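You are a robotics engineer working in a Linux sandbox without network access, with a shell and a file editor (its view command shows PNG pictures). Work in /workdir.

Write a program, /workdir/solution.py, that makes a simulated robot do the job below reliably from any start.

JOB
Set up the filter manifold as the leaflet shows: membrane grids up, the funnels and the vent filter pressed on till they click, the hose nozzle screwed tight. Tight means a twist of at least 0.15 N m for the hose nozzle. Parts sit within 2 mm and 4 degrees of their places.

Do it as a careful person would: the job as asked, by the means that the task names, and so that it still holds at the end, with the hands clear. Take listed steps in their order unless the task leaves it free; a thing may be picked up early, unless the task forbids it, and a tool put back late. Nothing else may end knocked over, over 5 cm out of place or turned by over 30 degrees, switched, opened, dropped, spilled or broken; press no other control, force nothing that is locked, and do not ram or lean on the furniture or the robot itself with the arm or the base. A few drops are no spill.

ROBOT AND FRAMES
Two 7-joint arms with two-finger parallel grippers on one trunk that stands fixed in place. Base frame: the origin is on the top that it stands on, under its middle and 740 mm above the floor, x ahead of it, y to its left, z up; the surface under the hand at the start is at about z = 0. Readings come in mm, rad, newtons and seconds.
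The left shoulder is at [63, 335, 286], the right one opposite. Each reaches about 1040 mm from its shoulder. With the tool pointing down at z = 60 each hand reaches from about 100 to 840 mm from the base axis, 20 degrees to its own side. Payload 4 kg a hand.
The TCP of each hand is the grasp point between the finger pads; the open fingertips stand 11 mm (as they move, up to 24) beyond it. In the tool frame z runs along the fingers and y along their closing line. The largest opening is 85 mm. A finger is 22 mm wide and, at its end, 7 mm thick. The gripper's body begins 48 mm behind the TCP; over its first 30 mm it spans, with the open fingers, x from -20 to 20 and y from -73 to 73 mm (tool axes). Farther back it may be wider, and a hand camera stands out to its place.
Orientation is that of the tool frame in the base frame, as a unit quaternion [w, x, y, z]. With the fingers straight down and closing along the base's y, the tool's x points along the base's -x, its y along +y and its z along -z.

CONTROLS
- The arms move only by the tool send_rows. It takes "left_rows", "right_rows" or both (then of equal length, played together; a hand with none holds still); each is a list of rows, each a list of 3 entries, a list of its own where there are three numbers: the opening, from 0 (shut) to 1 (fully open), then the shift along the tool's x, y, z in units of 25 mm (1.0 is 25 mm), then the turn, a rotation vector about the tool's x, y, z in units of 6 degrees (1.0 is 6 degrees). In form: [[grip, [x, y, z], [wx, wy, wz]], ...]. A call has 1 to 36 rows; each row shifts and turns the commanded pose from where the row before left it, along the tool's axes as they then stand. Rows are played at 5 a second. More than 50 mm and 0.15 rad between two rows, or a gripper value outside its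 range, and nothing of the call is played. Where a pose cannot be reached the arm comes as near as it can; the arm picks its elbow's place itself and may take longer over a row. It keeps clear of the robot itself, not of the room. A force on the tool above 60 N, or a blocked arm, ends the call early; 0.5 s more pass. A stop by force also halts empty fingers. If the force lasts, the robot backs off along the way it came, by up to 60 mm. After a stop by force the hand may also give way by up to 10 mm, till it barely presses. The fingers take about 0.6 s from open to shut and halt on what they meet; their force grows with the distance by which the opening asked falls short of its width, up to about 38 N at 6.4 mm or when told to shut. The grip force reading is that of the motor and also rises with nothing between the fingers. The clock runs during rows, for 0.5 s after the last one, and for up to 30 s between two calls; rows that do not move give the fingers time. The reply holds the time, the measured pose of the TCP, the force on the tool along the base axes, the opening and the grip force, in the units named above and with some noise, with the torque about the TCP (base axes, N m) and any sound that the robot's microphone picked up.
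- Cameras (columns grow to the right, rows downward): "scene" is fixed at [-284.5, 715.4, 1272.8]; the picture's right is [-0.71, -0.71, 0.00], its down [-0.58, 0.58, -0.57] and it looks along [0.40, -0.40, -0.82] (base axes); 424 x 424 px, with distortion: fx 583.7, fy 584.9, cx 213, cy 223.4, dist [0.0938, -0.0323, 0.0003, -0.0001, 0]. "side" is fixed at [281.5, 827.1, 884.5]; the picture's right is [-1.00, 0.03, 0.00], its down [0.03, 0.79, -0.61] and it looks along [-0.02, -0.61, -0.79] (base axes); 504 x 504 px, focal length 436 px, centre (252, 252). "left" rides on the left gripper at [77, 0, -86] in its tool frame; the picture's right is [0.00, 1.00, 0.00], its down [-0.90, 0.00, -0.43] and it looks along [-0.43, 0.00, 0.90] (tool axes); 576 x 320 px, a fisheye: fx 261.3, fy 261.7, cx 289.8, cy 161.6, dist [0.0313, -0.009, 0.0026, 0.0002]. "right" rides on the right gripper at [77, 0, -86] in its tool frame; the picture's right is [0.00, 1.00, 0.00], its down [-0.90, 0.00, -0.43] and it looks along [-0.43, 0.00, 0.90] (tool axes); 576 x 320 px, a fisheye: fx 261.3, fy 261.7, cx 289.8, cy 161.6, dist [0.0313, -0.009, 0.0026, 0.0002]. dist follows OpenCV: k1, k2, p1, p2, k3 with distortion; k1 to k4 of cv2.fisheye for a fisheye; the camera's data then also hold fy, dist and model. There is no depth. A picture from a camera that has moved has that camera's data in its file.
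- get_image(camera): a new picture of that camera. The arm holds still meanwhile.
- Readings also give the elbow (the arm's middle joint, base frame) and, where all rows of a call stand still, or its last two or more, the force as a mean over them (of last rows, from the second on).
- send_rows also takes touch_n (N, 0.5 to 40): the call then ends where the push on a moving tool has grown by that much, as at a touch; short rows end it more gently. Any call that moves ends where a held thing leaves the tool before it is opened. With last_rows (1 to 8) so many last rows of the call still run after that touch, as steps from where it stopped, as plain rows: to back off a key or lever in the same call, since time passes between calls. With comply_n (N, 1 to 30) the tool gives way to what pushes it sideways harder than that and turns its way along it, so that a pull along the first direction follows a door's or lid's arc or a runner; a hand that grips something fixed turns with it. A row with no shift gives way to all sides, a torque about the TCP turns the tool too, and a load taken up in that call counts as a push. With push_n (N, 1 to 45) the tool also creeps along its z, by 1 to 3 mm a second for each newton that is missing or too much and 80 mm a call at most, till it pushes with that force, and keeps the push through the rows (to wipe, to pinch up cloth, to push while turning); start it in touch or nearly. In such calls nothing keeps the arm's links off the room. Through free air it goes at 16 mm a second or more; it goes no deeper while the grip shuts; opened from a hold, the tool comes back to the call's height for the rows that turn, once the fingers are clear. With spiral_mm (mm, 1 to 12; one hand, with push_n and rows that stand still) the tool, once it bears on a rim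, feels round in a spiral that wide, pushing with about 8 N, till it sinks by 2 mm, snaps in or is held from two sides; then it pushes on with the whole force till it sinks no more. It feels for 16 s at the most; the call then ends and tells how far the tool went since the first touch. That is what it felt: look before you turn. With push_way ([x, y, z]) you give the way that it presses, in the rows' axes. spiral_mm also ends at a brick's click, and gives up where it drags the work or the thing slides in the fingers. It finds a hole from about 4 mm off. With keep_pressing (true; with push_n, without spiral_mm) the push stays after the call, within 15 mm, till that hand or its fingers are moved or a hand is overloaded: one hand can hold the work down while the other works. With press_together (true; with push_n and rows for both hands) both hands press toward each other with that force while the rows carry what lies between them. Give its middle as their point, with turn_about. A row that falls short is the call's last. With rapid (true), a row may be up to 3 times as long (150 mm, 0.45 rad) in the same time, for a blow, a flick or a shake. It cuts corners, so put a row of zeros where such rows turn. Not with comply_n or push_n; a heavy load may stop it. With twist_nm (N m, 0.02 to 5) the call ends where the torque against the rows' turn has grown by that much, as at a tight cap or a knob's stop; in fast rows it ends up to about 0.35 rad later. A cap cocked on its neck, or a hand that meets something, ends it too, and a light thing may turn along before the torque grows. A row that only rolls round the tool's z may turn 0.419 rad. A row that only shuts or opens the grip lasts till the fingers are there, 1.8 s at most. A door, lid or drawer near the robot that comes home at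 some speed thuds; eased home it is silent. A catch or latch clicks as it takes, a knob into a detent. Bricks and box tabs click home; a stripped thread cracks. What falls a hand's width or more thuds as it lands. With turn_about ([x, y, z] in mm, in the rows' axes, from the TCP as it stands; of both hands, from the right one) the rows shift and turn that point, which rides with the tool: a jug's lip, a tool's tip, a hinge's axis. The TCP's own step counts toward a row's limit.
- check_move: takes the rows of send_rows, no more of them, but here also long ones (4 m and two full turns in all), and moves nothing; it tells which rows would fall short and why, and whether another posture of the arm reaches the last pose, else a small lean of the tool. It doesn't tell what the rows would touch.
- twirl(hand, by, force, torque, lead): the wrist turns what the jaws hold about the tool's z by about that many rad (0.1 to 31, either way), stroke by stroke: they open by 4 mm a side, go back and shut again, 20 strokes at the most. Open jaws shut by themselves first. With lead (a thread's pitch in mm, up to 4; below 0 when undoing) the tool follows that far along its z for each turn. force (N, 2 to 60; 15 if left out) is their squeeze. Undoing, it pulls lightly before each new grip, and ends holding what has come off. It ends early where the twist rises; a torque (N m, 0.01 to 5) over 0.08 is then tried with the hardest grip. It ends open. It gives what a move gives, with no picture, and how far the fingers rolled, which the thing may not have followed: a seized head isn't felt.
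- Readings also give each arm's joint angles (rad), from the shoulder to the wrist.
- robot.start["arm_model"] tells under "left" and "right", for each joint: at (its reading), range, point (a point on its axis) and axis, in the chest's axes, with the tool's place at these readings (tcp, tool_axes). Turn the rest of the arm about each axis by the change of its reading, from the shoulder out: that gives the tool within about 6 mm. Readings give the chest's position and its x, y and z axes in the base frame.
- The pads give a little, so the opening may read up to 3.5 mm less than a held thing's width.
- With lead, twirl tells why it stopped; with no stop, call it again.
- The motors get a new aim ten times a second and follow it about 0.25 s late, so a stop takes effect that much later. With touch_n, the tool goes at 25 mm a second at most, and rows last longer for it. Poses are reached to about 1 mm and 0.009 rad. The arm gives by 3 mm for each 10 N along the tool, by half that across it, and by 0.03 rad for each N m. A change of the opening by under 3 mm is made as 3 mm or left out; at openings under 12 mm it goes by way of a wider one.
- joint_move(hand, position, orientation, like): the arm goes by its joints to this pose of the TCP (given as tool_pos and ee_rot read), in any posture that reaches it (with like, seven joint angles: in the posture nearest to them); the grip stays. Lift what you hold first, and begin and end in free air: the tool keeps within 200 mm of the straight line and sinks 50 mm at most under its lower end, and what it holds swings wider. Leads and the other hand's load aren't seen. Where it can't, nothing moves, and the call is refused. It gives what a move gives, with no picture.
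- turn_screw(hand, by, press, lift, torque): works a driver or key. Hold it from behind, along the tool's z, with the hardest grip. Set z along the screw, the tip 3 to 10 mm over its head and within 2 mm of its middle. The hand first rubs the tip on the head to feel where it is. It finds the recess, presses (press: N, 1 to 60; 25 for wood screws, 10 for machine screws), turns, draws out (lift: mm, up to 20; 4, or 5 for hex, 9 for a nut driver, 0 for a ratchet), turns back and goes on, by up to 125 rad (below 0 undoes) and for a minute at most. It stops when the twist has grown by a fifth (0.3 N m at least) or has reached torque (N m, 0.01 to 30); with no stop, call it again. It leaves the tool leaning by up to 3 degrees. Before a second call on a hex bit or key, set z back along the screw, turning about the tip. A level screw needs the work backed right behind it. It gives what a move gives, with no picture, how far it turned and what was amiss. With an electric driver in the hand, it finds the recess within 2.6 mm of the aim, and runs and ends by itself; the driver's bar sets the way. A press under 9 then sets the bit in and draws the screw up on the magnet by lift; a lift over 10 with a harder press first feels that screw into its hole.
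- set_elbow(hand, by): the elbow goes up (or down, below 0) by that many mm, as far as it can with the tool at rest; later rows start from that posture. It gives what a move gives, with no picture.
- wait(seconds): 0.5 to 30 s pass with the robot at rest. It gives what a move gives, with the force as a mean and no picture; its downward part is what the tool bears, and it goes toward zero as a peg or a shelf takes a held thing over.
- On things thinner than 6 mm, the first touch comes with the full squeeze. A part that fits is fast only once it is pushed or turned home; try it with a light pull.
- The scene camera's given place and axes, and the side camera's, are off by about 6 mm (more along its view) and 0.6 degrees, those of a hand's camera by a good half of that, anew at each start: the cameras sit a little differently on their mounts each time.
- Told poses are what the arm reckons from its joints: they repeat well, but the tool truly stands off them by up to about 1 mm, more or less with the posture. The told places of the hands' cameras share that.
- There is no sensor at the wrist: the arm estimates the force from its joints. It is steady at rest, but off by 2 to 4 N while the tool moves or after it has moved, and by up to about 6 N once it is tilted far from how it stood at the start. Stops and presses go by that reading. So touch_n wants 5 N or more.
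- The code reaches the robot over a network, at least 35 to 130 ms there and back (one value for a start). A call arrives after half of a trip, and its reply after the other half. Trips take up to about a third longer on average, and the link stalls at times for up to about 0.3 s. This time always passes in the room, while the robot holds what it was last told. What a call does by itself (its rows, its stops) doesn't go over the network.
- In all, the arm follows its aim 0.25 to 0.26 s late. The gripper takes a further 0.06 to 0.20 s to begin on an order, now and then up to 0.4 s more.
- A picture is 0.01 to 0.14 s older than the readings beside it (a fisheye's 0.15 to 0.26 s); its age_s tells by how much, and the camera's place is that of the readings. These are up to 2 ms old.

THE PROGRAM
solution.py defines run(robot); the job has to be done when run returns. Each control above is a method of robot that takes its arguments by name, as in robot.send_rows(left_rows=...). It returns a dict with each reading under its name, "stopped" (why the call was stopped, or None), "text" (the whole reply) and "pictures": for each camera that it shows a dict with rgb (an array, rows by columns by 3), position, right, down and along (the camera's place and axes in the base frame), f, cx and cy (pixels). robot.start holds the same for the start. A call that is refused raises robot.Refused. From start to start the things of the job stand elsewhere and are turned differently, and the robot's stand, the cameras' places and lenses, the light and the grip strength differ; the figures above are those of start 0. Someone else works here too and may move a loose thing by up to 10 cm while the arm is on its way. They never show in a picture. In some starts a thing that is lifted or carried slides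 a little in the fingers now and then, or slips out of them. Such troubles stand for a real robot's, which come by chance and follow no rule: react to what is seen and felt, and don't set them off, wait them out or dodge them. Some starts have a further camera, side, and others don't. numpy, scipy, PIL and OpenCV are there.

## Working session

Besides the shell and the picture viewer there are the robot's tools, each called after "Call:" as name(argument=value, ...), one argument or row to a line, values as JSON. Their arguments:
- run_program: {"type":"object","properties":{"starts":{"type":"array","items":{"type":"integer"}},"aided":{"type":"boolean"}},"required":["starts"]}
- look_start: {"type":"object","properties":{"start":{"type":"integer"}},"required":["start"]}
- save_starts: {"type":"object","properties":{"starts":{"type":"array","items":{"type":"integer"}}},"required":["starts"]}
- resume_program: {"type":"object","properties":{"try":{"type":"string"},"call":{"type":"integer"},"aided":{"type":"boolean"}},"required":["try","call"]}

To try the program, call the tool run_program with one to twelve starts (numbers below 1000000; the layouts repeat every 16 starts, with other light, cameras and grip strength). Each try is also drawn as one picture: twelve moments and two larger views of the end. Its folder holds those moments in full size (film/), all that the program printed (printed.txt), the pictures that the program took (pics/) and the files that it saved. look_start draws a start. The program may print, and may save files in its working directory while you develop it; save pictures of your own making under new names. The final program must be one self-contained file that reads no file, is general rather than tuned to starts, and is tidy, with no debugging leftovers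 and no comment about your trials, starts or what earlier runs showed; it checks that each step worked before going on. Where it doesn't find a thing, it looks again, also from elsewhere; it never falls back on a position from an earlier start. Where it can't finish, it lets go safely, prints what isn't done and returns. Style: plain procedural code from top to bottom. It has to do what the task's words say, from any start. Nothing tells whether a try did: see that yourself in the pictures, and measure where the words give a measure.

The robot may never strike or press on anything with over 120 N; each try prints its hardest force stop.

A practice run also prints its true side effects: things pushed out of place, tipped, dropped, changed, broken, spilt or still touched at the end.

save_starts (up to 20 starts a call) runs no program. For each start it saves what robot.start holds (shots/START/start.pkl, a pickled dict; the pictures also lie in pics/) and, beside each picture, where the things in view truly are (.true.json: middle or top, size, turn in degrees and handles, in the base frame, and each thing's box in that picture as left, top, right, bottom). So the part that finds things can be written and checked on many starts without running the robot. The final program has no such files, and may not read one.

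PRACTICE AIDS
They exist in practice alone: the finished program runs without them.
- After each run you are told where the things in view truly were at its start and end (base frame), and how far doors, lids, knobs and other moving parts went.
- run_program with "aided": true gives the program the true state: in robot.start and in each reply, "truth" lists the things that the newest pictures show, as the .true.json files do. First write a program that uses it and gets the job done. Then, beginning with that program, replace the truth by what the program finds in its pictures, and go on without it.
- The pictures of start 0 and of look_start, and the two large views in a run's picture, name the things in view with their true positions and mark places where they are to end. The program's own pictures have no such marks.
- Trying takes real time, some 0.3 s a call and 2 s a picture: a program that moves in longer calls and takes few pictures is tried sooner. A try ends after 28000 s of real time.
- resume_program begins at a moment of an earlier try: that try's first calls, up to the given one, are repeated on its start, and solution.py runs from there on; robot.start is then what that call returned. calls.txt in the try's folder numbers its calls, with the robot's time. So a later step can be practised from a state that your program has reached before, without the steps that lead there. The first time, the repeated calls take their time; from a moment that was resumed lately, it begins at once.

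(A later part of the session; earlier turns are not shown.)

```bash
cd /workdir/dev; cat b_motion.py c_vision.py
```

```text
# ---------------------------------------------------------------- moving

def reading(hand, name):
    return np.array(job.reply[f'{hand}_{name}'], float)


def tool_pose(hand):
    axes = Rotation.from_quat(np.roll(reading(hand, 'ee_rot'), -1)).as_matrix()
    return pose_of(reading(hand, 'tool_pos'), axes)


def shifted(pose, shift):
    return pose + np.concatenate([shift, 0 * shift], -1)


def gap_to(hand, goal):
    gap = goal - tool_pose(hand)
    return np.append(gap[:3], wrap(gap[3:]))


def still_rows(hand, count):
    return [[job.opening[hand] / 85, [0, 0, 0], [0, 0, 0]]] * count


def rows_through(hand, poses, step):
    """Rows that follow the line through the poses, in steps of at most so many mm and 7 degrees."""
    change = np.diff(poses, axis=0)
    effort = np.maximum(np.linalg.norm(change[:, :3], axis=1) / step, np.linalg.norm(change[:, 3:], axis=1) / 7)
    total = np.append(0, np.cumsum(effort + 1e-9))
    marks = np.linspace(0, total[-1], int(total[-1]) + 2)
    poses = np.stack([np.interp(marks, total, column) for column in np.transpose(poses)], 1)
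    axes = axes_of(poses)
    shifts = np.einsum('nij,ni->nj', axes[:-1], np.diff(poses[:, :3], axis=0)) / 25
    turns = Rotation.from_matrix(axes[:-1].transpose(0, 2, 1) @ axes[1:]).as_rotvec(degrees=True) / 6
    return [[job.opening[hand] / 85, shift.tolist(), turn.tolist()] for shift, turn in zip(shifts, turns)]


def rows_to(hand, goals, step):
    poses = np.vstack([tool_pose(hand), goals])
    poses[:, 3:] = np.unwrap(poses[:, 3:], period=360, axis=0)
    return rows_through(hand, poses, step)


def send(hand, rows, **options):
    """Plays the rows; gives why they were stopped, or None."""
    for first in range(0, len(rows), 36):
        job.reply = job.robot.send_rows(**{f'{hand}_rows': rows[first:first + 36]}, **options)
        job.clicked |= any(sound in job.reply['text'] for sound in ('snap', 'click'))
        if job.reply['stopped']:
            break
    return job.reply['stopped']


def move(hand, goals, step=20, **options):
    return send(hand, rows_to(hand, goals, step) + still_rows(hand, 1), **options)


def settle(hand, goal):
    """Goes to the pose and works off what the joints leave of the way."""
    stopped = move(hand, goal, 10)
    for _ in range(5):
        gap = gap_to(hand, goal)
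        if stopped or (np.hypot(gap[0], gap[1]) < 0.35 and abs(gap[2]) < 0.6 and np.abs(gap[4:]).max() < 0.5):
            break
        stopped = move(hand, tool_pose(hand) + 0.6 * gap)
    return stopped


def set_opening(hand, width):
    job.opening[hand] = float(np.clip(width, 0, 85))
    send(hand, still_rows(hand, 2))


def natural_joints(hand, poses):
    """The joint angles that reach the poses with the elbow at its highest, and the arm's span."""
    axes = axes_of(poses)
    wrist = poses[..., :3] - 309.5 * axes[..., 2]
    out, rise = np.linalg.norm(wrist[..., :2] - COLUMN[hand], axis=-1), wrist[..., 2] - 286
    span = np.hypot(out, rise)
    elbow = np.degrees(np.arccos(np.clip((span ** 2 - 421 ** 2 - 314 ** 2) / (2 * 421 * 314), -1, 1)))
    inner = np.arccos(np.clip((span ** 2 + 421 ** 2 - 314 ** 2) / (2 * 421 * span), -1, 1))
    shoulder, swing = np.degrees(np.arctan2(out, rise) - inner), bearing(hand, wrist)
    forearm = Rotation.from_euler('ZY', np.stack([swing, shoulder + elbow], -1), degrees=True).as_matrix()
    rest = np.swapaxes(forearm, -1, -2) @ axes * [-1, -1, 1]
    first, bend, roll = np.degrees([np.arctan2(rest[..., 1, 2], rest[..., 0, 2]), np.arccos(rest[..., 2, 2].clip(-1, 1)),
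                                    np.arctan2(rest[..., 2, 1], -rest[..., 2, 0])])
    side = SIDE[hand]
    return np.stack([-side * swing, shoulder, 0 * swing, elbow, side * first, bend, side * roll], -1), span


def raise_elbow(hand):
    """Turning the tool swings the elbow aside; this brings it back up."""
    highest = 286 + 421 * np.cos(np.radians(natural_joints(hand, tool_pose(hand))[0][1]))
    sag = highest - reading(hand, 'elbow')[2]
    if sag > 25:
        job.reply = job.robot.set_elbow(hand=hand, by=float(sag - 5))


def crossing(hand, start, goal):
    """Poses from start to goal that keep off the columns and the mast and don't wind the wrist up."""
    goal, joints = np.array(goal, float), np.degrees(reading(hand, 'joint angles'))
    wound = -SIDE[hand] * (joints[4] + joints[6])
    wound += wrap(start[3] - bearing(hand, start) - wound)
    goal[3] = start[3] - wound - bearing(hand, start) + bearing(hand, goal) + wrap(goal[3] - bearing(hand, goal))
    poses = np.linspace(start, goal, 60)
    for centre in (*COLUMN.values(), np.zeros(2)):
        offset = poses[:, :2] - centre
        gap = np.linalg.norm(offset, axis=1)
        wanted = np.maximum(gap, np.minimum(200, np.linspace(gap[0], gap[-1], len(gap))))
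        poses[:, :2] = centre + offset * (wanted / gap)[:, None]
    return poses


def overhead(pose):
    """The way up from a pose near the work: back along the tool, then straight up."""
    axes = axes_of(pose)
    back = np.clip((TRAVEL_HEIGHT - pose[..., 2:3]) / -axes[..., 2, 2:], 0, 140)
    clear = shifted(pose, -back * axes[..., 2])
    return np.stack([clear, shifted(clear, np.maximum(TRAVEL_HEIGHT - clear[..., 2:3], 0) * UP)])


def travel(hand, goal):
    """Goes up, across and down to the pose; gives why it was stopped, or None."""
    if job.busy == OTHER[hand]:
        park(OTHER[hand])
    job.busy = hand
    start, goal = tool_pose(hand), np.array(goal, float)
    up, down = overhead(start), np.vstack([overhead(goal)[::-1], goal])
    across = crossing(hand, up[-1], down[0])
    down[:, 3] = across[-1, 3]
    stopped = send(hand, rows_through(hand, np.vstack([start, up, across]), 40))
    if not stopped:
        raise_elbow(hand)
        stopped = move(hand, down, 35)
    if not stopped and np.abs(gap_to(hand, goal)).max() > 8:
        return 'fell short'
    return stopped


def park(hand):
    job.busy = None
    travel(hand, [170, SIDE[hand] * 620, 330, SIDE[hand] * 70, 0, 0])
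    job.busy = None


# ---------------------------------------------------------------- pictures

def eye_of(view, mount=None):
    """The camera's place and axes, corrected by what is known of its mount."""
    mount = job.mount[view.hand] if mount is None else mount
    turn = Rotation.from_rotvec(mount[3:], degrees=True).as_matrix()
    return view.place + view.axes @ mount[:3], view.axes @ turn


def project(view, points, mount=None):
    place, axes = eye_of(view, mount)
    x, y, z = np.moveaxis((points - place) @ axes, -1, 0)
    radius = np.hypot(x, y) + 1e-9
    angle = np.arctan2(radius, z)
    scale = angle * np.polyval(view.lens, angle * angle) / radius
    return np.stack([x * scale, y * scale], -1) * view.focal + view.centre


def sample(layer, pixels):
    """Values of a picture layer; whatever lies outside takes the value of the border."""
    rows = np.clip(np.rint(pixels[..., 1]), 0, layer.shape[0] - 1).astype(int)
    columns = np.clip(np.rint(pixels[..., 0]), 0, layer.shape[1] - 1).astype(int)
    return layer[rows, columns]


def ramp(value, low, high):
    return np.clip((value - low) / (high - low), 0, 1)


def without(view, bodies, margin):
    """The view with the convex bodies (sets of points) masked out."""
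    hidden = np.zeros(view.free.shape, np.uint8)
    for body in bodies:
        hull = cv2.convexHull(np.rint(project(view, body)).astype(np.int32))
        cv2.fillConvexPoly(hidden, hull, 1)
    hidden = cv2.dilate(hidden, np.ones((2 * margin + 1, 2 * margin + 1), np.uint8))
    return Record(**{**vars(view), 'free': view.free & (hidden == 0)})


def view_of(picture, hand, pose, width):
    """A picture with its camera, its edge directions, its colour cues and the fingers masked out."""
    rgb = picture['rgb'].astype(np.float32)
    blueness = (rgb[..., 2] - rgb[..., 0]) / (rgb[..., 2] + rgb[..., 0] + 10)
    table = (blueness > 0.06) & (blueness < 0.25) & (rgb[..., 1] > 75)
    rgb /= np.median(rgb[table], axis=0) if table.sum() > 5000 else np.float32([115, 140, 160])
    rgb = cv2.GaussianBlur(rgb, (0, 0), 0.5)
    dx, dy = (cv2.Sobel(rgb, -1, *order, scale=1 / 8) for order in ((1, 0), (0, 1)))
    xx, yy, xy = (cv2.GaussianBlur(product.sum(2), (0, 0), 0.7) for product in (dx * dx, dy * dy, dx * dy))
    directions = np.stack([xx - yy, 2 * xy], -1) / (xx + yy + 0.05 ** 2)[..., None]
    red, green, blue = np.moveaxis(rgb + 0.05, -1, 0)
    pale = ramp(red / blue, 1.9, 1.6)
    cues = {'red': ramp(red / green, 1.7, 2.0),
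            'yellow': ramp(green / blue, 1.5, 2.0) * ramp(red / green, 1.9, 1.7),
            'white': pale * ramp(red / blue, 1.1, 1.2) * ramp(green, 0.7, 1.1),
            'grey': pale * ramp(red / blue, 1.02, 1.12)}
    rows, columns = np.indices(red.shape)
    free = np.hypot(columns - picture['cx'], rows - picture['cy']) < 275
    free[:3] = free[-3:] = False
    axes = Rotation.from_matrix(np.array([picture[name] for name in ('right', 'down', 'along')]).T)
    view = Record(hand=hand, pose=pose, rgb=rgb, directions=directions, cues=cues, free=free,
                  place=np.array(picture['position'], float), axes=axes.as_matrix(),
                  lens=np.append(np.array(picture['dist'])[::-1], 1),
                  focal=np.array([picture['f'], picture['fy']]), centre=np.array([picture['cx'], picture['cy']]))
    half, tip = width / 2, fingertip(width)
    pad = np.vstack([grid([-11.5, 11.5], [half, half + 8], [tip]),
                     grid([-11.5, 11.5], [half, half + 17], [tip - 20, tip - 38])])
    links = np.vstack([grid([-19, 17], [half + 5, half + 34], [tip - 40]), grid([-19, 17], [8, half + 34], [-50])])
    bodies = [body * [1, side, 1] for body in (pad, links) for side in (1, -1)]
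    bodies.append(grid([-20, 20], [-40, 0, 40], [-48, -70]))
    return without(view, [pose[:3] + body @ axes_of(pose).T for body in bodies], 2)


def look(hand):
    picture = job.robot.get_image(camera=hand)['pictures'][hand]
    return view_of(picture, hand, tool_pose(hand), float(reading(hand, 'grip_width')))


# ---------------------------------------------------------------- fitting shapes to pictures

def edges_of(view, kind, foot, axis):
    """Points on the edges of a body that face the camera, from its foot, and their normals in the picture."""
    shape, frame = SHAPES[kind], frame_of(axis)
    eye = (eye_of(view)[0] - foot) @ frame
    points, tangents = [], []
    for radius, height in shape.rings:
        spokes = heading(np.linspace(0, 360, int(8 + 1.8 * radius), endpoint=False))
        points.append(radius * spokes + height * UP)
        tangents.append(np.cross(UP, spokes))
    for (r0, z0), (r1, z1) in zip(shape.outline, np.roll(shape.outline, -1, axis=0)):
        if z0 - z1 > 5 and min(r0, r1) > 0:
            cosine = (r0 - (r1 - r0) / (z1 - z0) * (z0 - eye[2])) / (np.hypot(eye[0], eye[1]) + 1e-6)
            for side in (1, -1) if abs(cosine) < 0.8 else ():
                spoke = heading(np.degrees(np.arctan2(eye[1], eye[0]) + side * np.arccos(cosine)))
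                start, end = r0 * spoke + z0 * UP, r1 * spoke + z1 * UP
                points.append(np.linspace(start, end, 2 + int((z0 - z1) / 4))[1:-1])
                tangents.append(np.tile(unit(end - start), (len(points[-1]), 1)))
    points, tangents = np.vstack(points), np.vstack(tangents)
    solid = np.zeros((500, 200), np.uint8)
    cv2.fillPoly(solid, [np.rint(4 * (np.array(shape.outline) + [0, 2])).astype(np.int32)], 1)
    solid = cv2.erode(solid, np.ones((3, 3), np.uint8))
    rays = points[:, None] + unit(eye - points)[:, None] * np.arange(1.5, 80, 0.8)[:, None]
    seen = ~sample(solid, 4 * np.stack([np.hypot(rays[..., 0], rays[..., 1]), rays[..., 2] + 2], -1)).any(1)
    points, tangents = points[seen] @ frame.T, tangents[seen] @ frame.T
    along = unit(project(view, foot + points + 0.1 * tangents) - project(view, foot + points))
    return points, along[:, ::-1] * [1, -1]


def match(views, kind, feet, axis):
    """How well the body's edges and colour show in the views, for each of these nearby feet (0 to 1)."""
    shape = SHAPES[kind]
    tinted = circles(shape.tinted, 12) @ frame_of(axis).T
    edge = edge_count = colour = colour_count = least = 0
    for view in views:
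        points, normals = edges_of(view, kind, feet.mean(0), axis)
        pixels = project(view, feet[:, None] + points)
        free = sample(view.free, pixels)
        wanted = np.stack([normals[:, 0] ** 2 - normals[:, 1] ** 2, 2 * normals[:, 0] * normals[:, 1]], -1)
        edge = edge + ((sample(view.directions, pixels) * wanted).sum(2) * free).sum(1)
        edge_count = edge_count + free.sum(1)
        least += 0.5 * len(points)
        pixels = project(view, feet[:, None] + tinted)
        free = sample(view.free, pixels)
        colour = colour + (sample(view.cues[shape.colour], pixels) * free).sum(1)
        colour_count = colour_count + free.sum(1)
    enough = 0.5 if shape.colour == 'grey' else 0.9
    return edge / np.maximum(edge_count, least) * ramp(colour / np.maximum(colour_count, 1), 0, enough)


def refine(views, kind, foot, axis, shifts, turns=()):
    """Moves the body onto the nearest edges. Shifts and turns are the ways it may move, each as
    long as its likely size. Gives the foot, the axis and the share of its edges that were met."""
    ways = np.array([[*way, 0, 0, 0] for way in shifts] + [[0, 0, 0, *np.radians(way)] for way in turns])
    middle = np.mean([height for _, height in SHAPES[kind].rings])
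    moved, share = np.zeros(len(ways)), 0
    for reach in (2.5, 2, 1.5, 1, 0.8):
        slopes, misses, clear = [], [], []
        for view in views:
            points, normals = edges_of(view, kind, foot, axis)
            pixels = project(view, foot + points)
            free = sample(view.free, pixels)
            if not free.any():
                continue
            points, normals, pixels = points[free], normals[free], pixels[free]
            steps = np.arange(-45, 46) / 10
            lines = (pixels[:, None] + normals[:, None] * steps[:, None]).astype(np.float32)
            values = cv2.remap(view.rgb, lines[..., 0], lines[..., 1], cv2.INTER_CUBIC)
            contrast = np.linalg.norm(values[:, 10:] - values[:, :-10], axis=2)
            peaks = contrast[:, 1:-1] * (contrast[:, 1:-1] >= np.maximum(contrast[:, :-2], contrast[:, 2:]))
            best = (peaks * np.exp(-0.5 * (steps[6:-6] / reach) ** 2)).argmax(1)
            miss, strength = steps[6:-6][best], peaks[np.arange(len(best)), best]
            motions = ways[:, None, :3] + np.cross(ways[:, None, 3:], points - middle * axis)
            slopes.append(((project(view, foot + points + 0.01 * motions) - pixels) * normals).sum(2).T / 0.01)
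            misses.append(miss)
            clear.append(ramp(strength, 0.03, 0.1))
        if not slopes:
            break
        slopes, misses, clear = np.vstack(slopes), np.concatenate(misses), np.concatenate(clear)
        weights = clear / (1 + (misses / (0.6 * reach)) ** 2) ** 2
        step = np.linalg.solve(slopes.T @ (slopes * weights[:, None]) + np.eye(len(ways)),
                               slopes.T @ (weights * misses) - moved)
        moved += step
        turned = Rotation.from_rotvec(step @ ways[:, 3:]).apply(axis)
        foot, axis = foot + step @ ways[:, :3] + middle * (axis - turned), turned
        share = clear @ ramp(np.abs(misses), 1.4, 0.6) / max(len(clear), 15)
    return foot, axis, share
```

```bash
cd /workdir/dev; cat d_find.py e_plan.py
```

```text
# ---------------------------------------------------------------- finding things

def middle_of(kind):
    return np.mean([height for _, height in SHAPES[kind].tinted])


def nearest_views(views, place, count):
    """The nearest views in which neither the fingers nor an arm's column hide this place."""
    usable = []
    for view in views:
        ray = np.linspace(place, view.place, 20)
        hidden = any((np.linalg.norm(ray[:, :2] - column, axis=1) < 50).any() for column in COLUMN.values())
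        if not hidden and sample(view.free, project(view, place + circles([(15, 0)], 6))).sum() >= 5:
            usable.append(view)
    return sorted(usable, key=lambda view: np.linalg.norm(view.place - place))[:count]


def coloured_patches(views, kind, height):
    """Middles of the 30 mm squares of the table over which the colour of this kind shows."""
    xs, ys = np.arange(-57, 600, 6), np.arange(-837, 840, 6)
    places = grid(xs, ys, [height])
    total = weight = 0
    for view in views:
        pixels = project(view, places)
        counts = sample(view.free, pixels) / np.linalg.norm(places - view.place, axis=1) ** 2
        total, weight = total + counts * sample(view.cues[SHAPES[kind].colour], pixels), weight + counts
    level = cv2.blur((total / (weight + 1e-9)).reshape(len(xs), len(ys)), (3, 3))
    level = level.reshape(-1, 5, len(ys) // 5, 5).max(axis=(1, 3))
    return grid(xs[2::5], ys[2::5], [height])[level.ravel() > 0.45]


def best_near(views, kind, foot, axis, reach, step):
    """The best matching foot within a level square round the given one, and its score."""
    offsets = np.arange(-reach, reach + 0.01, step)
    feet = foot + grid(offsets, offsets, [0])
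    scores = match(views, kind, feet, axis)
    return scores.max(), feet[scores.argmax()]


def find_all(views, kind, rests, patches, view_count):
    """Things of this kind over the patches, the clearest first. A rest is an axis and a foot height."""
    found = []
    for patch in patches:
        near = nearest_views(views, patch, view_count)
        for axis, height in rests if near else ():
            foot = np.append((patch - middle_of(kind) * axis)[:2], height)
            score, foot = best_near(near, kind, foot, axis, 15, 2)
            found.append(Record(kind=kind, foot=foot, axis=axis, score=score))
    kept = []
    for thing in sorted(found, key=lambda thing: -thing.score):
        if thing.score > 0.15 and all(np.linalg.norm(centre_of(thing) - centre_of(other)) > 25 for other in kept):
            kept.append(thing)
    return kept


def centre_of(thing):
    return thing.foot + middle_of(thing.kind) * thing.axis


def port_place(offset, manifold=None):
    """Where a port stands on the table, by its distance from the manifold's middle toward the vent."""
    x, y, angle = job.manifold if manifold is None else manifold
    return np.array([x, y, 0]) + np.multiply.outer(offset, heading(angle))


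def find_manifold(views):
    """The manifold's x, y and heading, from three cups in a row 100 mm apart; None if there are none."""
    cups = find_all(views, 'cup', [(UP, 0)], coloured_patches(views, 'cup', 102), 1)[:12]
    best, manifold = 0.9, None
    for first in cups:
        for last in cups:
            span, middle = last.foot - first.foot, (last.foot + first.foot) / 2
            if abs(np.linalg.norm(span) - 200) < 14 and span[1] > 0:
                score = first.score + last.score + max(
                    cup.score * (np.linalg.norm(cup.foot - middle) < 10) for cup in cups)
                if score > best:
                    best, manifold = score, np.append(middle[:2], np.degrees(np.arctan2(span[1], span[0])))
    return manifold


def calibrate(hand, views):
    """Fits the camera's mount and the manifold to the cups in the views; says whether they agree."""
    for reach in (14, 5, 3):
        sightings = []
        for view in views:
            for offset in (-100, 0, 100):
                top = port_place(offset) + 102 * UP
                if nearest_views([view], top, 1) and angle_between(unit(view.place - top), UP) < 52:
                    _, foot = best_near([view], 'cup', port_place(offset), UP, reach, 1)
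                    foot, _, share = refine([view], 'cup', foot, UP, np.diag([5, 5, reach / 2]))
                    if share > 0.45:
                        sightings.append((view, offset, project(view, foot + 102 * UP)))
        if len(sightings) < 6:
            return False

        def misses(values):
            errors = [(project(view, port_place(offset, values[6:]) + 102 * UP, values[:6]) - pixel)
                      * np.linalg.norm(view.place - port_place(offset) - 102 * UP) / view.focal
                      for view, offset, pixel in sightings]
            return np.concatenate([*errors, values[:6] / [16, 16, 16, 1, 1, 1]])

        fit = least_squares(misses, np.concatenate([job.mount[hand], job.manifold]), loss='soft_l1', f_scale=0.7)
        job.mount[hand], job.manifold = fit.x[:6], fit.x[6:]
    job.dbg = (len(sightings), np.abs(fit.fun[:-6]).mean(), np.abs(fit.fun[:-6]).max())
    return np.median(np.abs(fit.fun[:-6])) < 0.7


def leaflet_frame(leaflet):
    """The middle of the leaflet's front edge, and its axes: backward, along that edge, up."""
    return np.append(leaflet[:2], 0), np.stack([heading(leaflet[2]), heading(leaflet[2] + 90), UP], 1)


def find_leaflet(views):
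    """The x and y of the middle of the leaflet's front edge, and the heading of its slope."""
    paper = grid([8, 30, 60], np.linspace(-200, 200, 7), [0])
    paper[:, 2] = 1.38 * paper[:, 0]
    beside = np.vstack([grid([-10], np.linspace(-200, 200, 7), [0]), grid([0], [-225, 225], [0])])
    places = grid(np.arange(330, 560, 8), np.arange(-480, 481, 16), [0])
    best, leaflet = -np.inf, None
    for angle in range(-24, 25, 3):
        points = places[:, None] + np.vstack([paper, beside]) @ leaflet_frame([0, 0, angle])[1].T
        total = count = 0
        for view in views:
            pixels = project(view, points)
            free = sample(view.free, pixels)
            total, count = total + free * (sample(view.cues['white'], pixels) - 0.4), count + free
        level = total / np.maximum(count, 1)
        scores = level[:, :len(paper)].sum(1) - 2 * level[:, len(paper):].sum(1)
        if scores.max() > best:
            best, leaflet = scores.max(), np.append(places[scores.argmax(), :2], angle)
    return leaflet


# ---------------------------------------------------------------- choosing grips

def hand_spheres(width):
    """The hand as spheres (x, y, z, radius) in the tool frame, open round a part of this width."""
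    half, tip = width / 2 + SPARE / 2, fingertip(width)
    finger = np.vstack([grid([-11, 0, 11], [width / 2, half + 7], tip - np.arange(0, 38, 12), [0]),
                        grid([-4, 4], [half + 7], [tip - 26], [8]), grid([-4, 4], [half + 18], [tip - 48], [15]),
                        grid([0], [20, 0.4 * half + 37], [-68], [22])])
    body = [(0, 0, -105, 43), (-32, 0, -100, 28), (77, 0, -86, 22), (50, 0, -110, 24), (55, 22, -165, 36),
            (55, -22, -165, 36), *((0, 0, -back, 50) for back in range(150, 320, 40))]
    return np.vstack([finger, finger * [1, -1, 1, 1], body])


def box_distance(points, low, high):
    outside = np.maximum(np.array(low) - points, points - np.array(high))
    return np.linalg.norm(np.maximum(outside, 0), axis=-1) + np.minimum(outside.max(-1), 0)


def post_distance(points, centre, radius, bottom, top):
    across = np.stack([np.linalg.norm(points[..., :2] - centre[:2], axis=-1), points[..., 2]], -1)
    return box_distance(across, [-radius, bottom], [radius, top])


def thing_distance(points, thing):
    outline = np.array(SHAPES[thing.kind].outline)
    solid = np.ones((220, 80), np.uint8)
    cv2.fillPoly(solid, [np.rint(outline + [0, 50]).astype(np.int32)], 0)
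    local = (points - thing.foot) @ frame_of(thing.axis)
    cut = np.stack([np.hypot(local[..., 0], local[..., 1]), local[..., 2] + 50], -1)
    return sample(cv2.distanceTransform(solid, cv2.DIST_L2, 5), cut) + box_distance(cut, [0, 0], [79, 219]).clip(0)


def leaflet_distance(points):
    corner, axes = leaflet_frame(job.leaflet)
    local = (points - corner) @ axes
    slope = 0.59 * local[..., 2] - 0.81 * local[..., 0]
    return np.maximum(slope, box_distance(local, [0, -220, 0], [200, 220, 270])) - 5


def fixture_distances(points):
    """Distances from the points to the robot's posts, the leaflet, the manifold and the parts' stands."""
    for column in COLUMN.values():
        yield np.minimum(post_distance(points, column, 50, -50, 900), post_distance(points, column, 68, 215, 350))
    yield np.min([post_distance(points, np.zeros(2), 53, -50, 88), post_distance(points, np.zeros(2), 22, 0, 1500),
                  box_distance(points, [-150, -30, 85], [76, 30, 112])], axis=0)
    yield leaflet_distance(points)
    local = np.abs((points - port_place(0)) @ Rotation.from_euler('z', job.manifold[2], degrees=True).as_matrix())
    yield np.min([box_distance(local, [-9, -9, -9], [200, 15, 63]), box_distance(local, [192, -9, -9], [208, 50, 30]),
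                  box_distance(local, [192, -9, -9], [208, 34, 70])], axis=0)
    if job.stands:
        yield np.min([post_distance(points, stand, 40, -50, stand[2]) for stand in job.stands], axis=0)


def way_in(poses, rise):
    """Poses along the way between these grip poses and the travel height."""
    hover = shifted(poses, rise * UP)
    clear, high = overhead(hover)
    return np.stack([poses, (poses + hover) / 2, hover, (hover + clear) / 2, clear, high], 1)


def costs_of(hand, poses, width, rise, ignored):
    """How awkward each grip pose is for the arm and how tight for the hand; infinite where it won't do."""
    costs = np.full(len(poses), np.inf)
    axes = axes_of(poses)
    usable = np.flatnonzero((np.abs(axes[:, 2, 1]) < 0.25) & (axes[:, 2, 2] < -0.45))
    if not len(usable):
        return costs
    ways = way_in(poses[usable], rise)
    joints, span = natural_joints(hand, ways.reshape(-1, 6))
    joints, span = np.abs(joints).reshape(len(ways), -1, 7).max(1), span.reshape(len(ways), -1)
    wound = np.abs(wrap(ways[:, -1, 3] - bearing(hand, ways[:, -1])))
    strain = np.stack([(300 - span.min(1)) / 44, (span.max(1) - 590) / 130, (joints[:, 4] - 50) / 70,
                       (joints[:, 5] - 90) / 22, (joints[:, 6] - 80) / 75, (wound - 80) / 70], 1).clip(0)
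    for refused_hand, refused in job.refused:
        same = (np.linalg.norm(ways[:, 0, :3] - refused[:3], axis=1) < 15) & (
            np.abs(wrap(ways[:, 0, 3:] - refused[3:])) < [25, 6, 6]).all(1)
        strain[same & (refused_hand == hand)] = 2
    fit = strain.max(1) < 1
    if not fit.any():
        return costs
    usable, ways, total = usable[fit], ways[fit], 2 * (strain[fit] ** 2).sum(1)
    spheres = hand_spheres(width)
    turned = spheres[:, :3] @ axes[usable].transpose(0, 2, 1)
    points = ways[:, :, None, :3] + turned[:, None]
    near = [thing for thing in job.things if np.linalg.norm(thing.foot[:2] - poses[0, :2]) < 280
            and not any(thing is other for other in ignored)]
    total[(points[..., 2] - spheres[:, 3]).min(axis=(1, 2)) < 1] = np.inf
    for distances in [*fixture_distances(points), *(thing_distance(points, thing) for thing in near)]:
        room = (distances - spheres[:, 3]).min(axis=(1, 2))
        total += np.where(room < 1, np.inf, 8 * ramp(room, 8, 1) ** 2 + 2 * ramp(room, 25, 5) ** 2)
    costs[usable] = total
    return costs


def grip_on(kind, lean):
    """The tool's pose in the part's frame: the pads cross its axis within the band, at this lean."""
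    part, sine, cosine = PARTS[kind], np.sin(np.radians(lean)), np.cos(np.radians(lean))
    tip_height = part.low + 11 * abs(sine)
    crossing_height = (max(tip_height, part.band[0]) + part.band[1]) / 2
    depth = fingertip(part.width) - (crossing_height - tip_height) / cosine
    return np.array([-depth * sine, 0, crossing_height + depth * cosine, 0, lean, 0])


def poses_for(grip, foot, axis, spins):
    """Where the tool stands for this grip on a part at foot and axis, spun about that axis."""
    frames = frame_of(axis) @ Rotation.from_euler('z', spins, degrees=True).as_matrix()
    return pose_of(foot + frames @ grip[:3], frames @ axes_of(grip))


def best_spin(hand, kind, grip, foot, axis, rise, ignored, stroke=0):
    """The cost and the spin of the best way to hold a part here, with room for a clockwise stroke."""
    spins = np.degrees(np.arctan2(axis[1], axis[0])) + np.arange(0, 360, 15)
    costs = costs_of(hand, poses_for(grip, foot, axis, spins), PARTS[kind].width, rise, ignored)
    costs = np.max([np.roll(costs, steps) for steps in range(stroke // 15 + 1)], axis=0)
    return costs.min(), spins[costs.argmin()]


def best_seating(hand, kind, grip, support):
    part = PARTS[kind]
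    seat = np.append(support.foot[:2], part.seat)
    ignored = [thing for thing in job.things if thing.port == support.port]
    return best_spin(hand, kind, grip, seat, UP, part.entry - part.seat + 45, ignored, STROKE * (kind == 'hose nozzle'))


def plan_fitting(parts, support):
    """The easiest part, hand and grip for fitting one of these parts on the support, or None."""
    kind, plan = parts[0].kind, None
    for hand in HANDS:
        for lean in (0, -4, -8, 8, -16, 16, -24, 24, -32, 32, -40, 40, -48, 48):
            lean_cost = (abs(lean) / 16) ** 1.5 + 0.5 * (lean != 0)
            if abs(lean) > PARTS[kind].lean or (plan and lean_cost > plan.cost):
                continue
            grip = grip_on(kind, lean)
            seat_cost = best_seating(hand, kind, grip, support)[0] + lean_cost
            for part in parts if np.isfinite(seat_cost) else ():
                cost, spin = best_spin(hand, kind, grip, part.foot, part.axis, HOVER, [part])
                if cost + seat_cost < (plan.cost if plan else np.inf):
                    plan = Record(cost=cost + seat_cost, hand=hand, part=part, grip=grip, spin=spin)
    return plan
```

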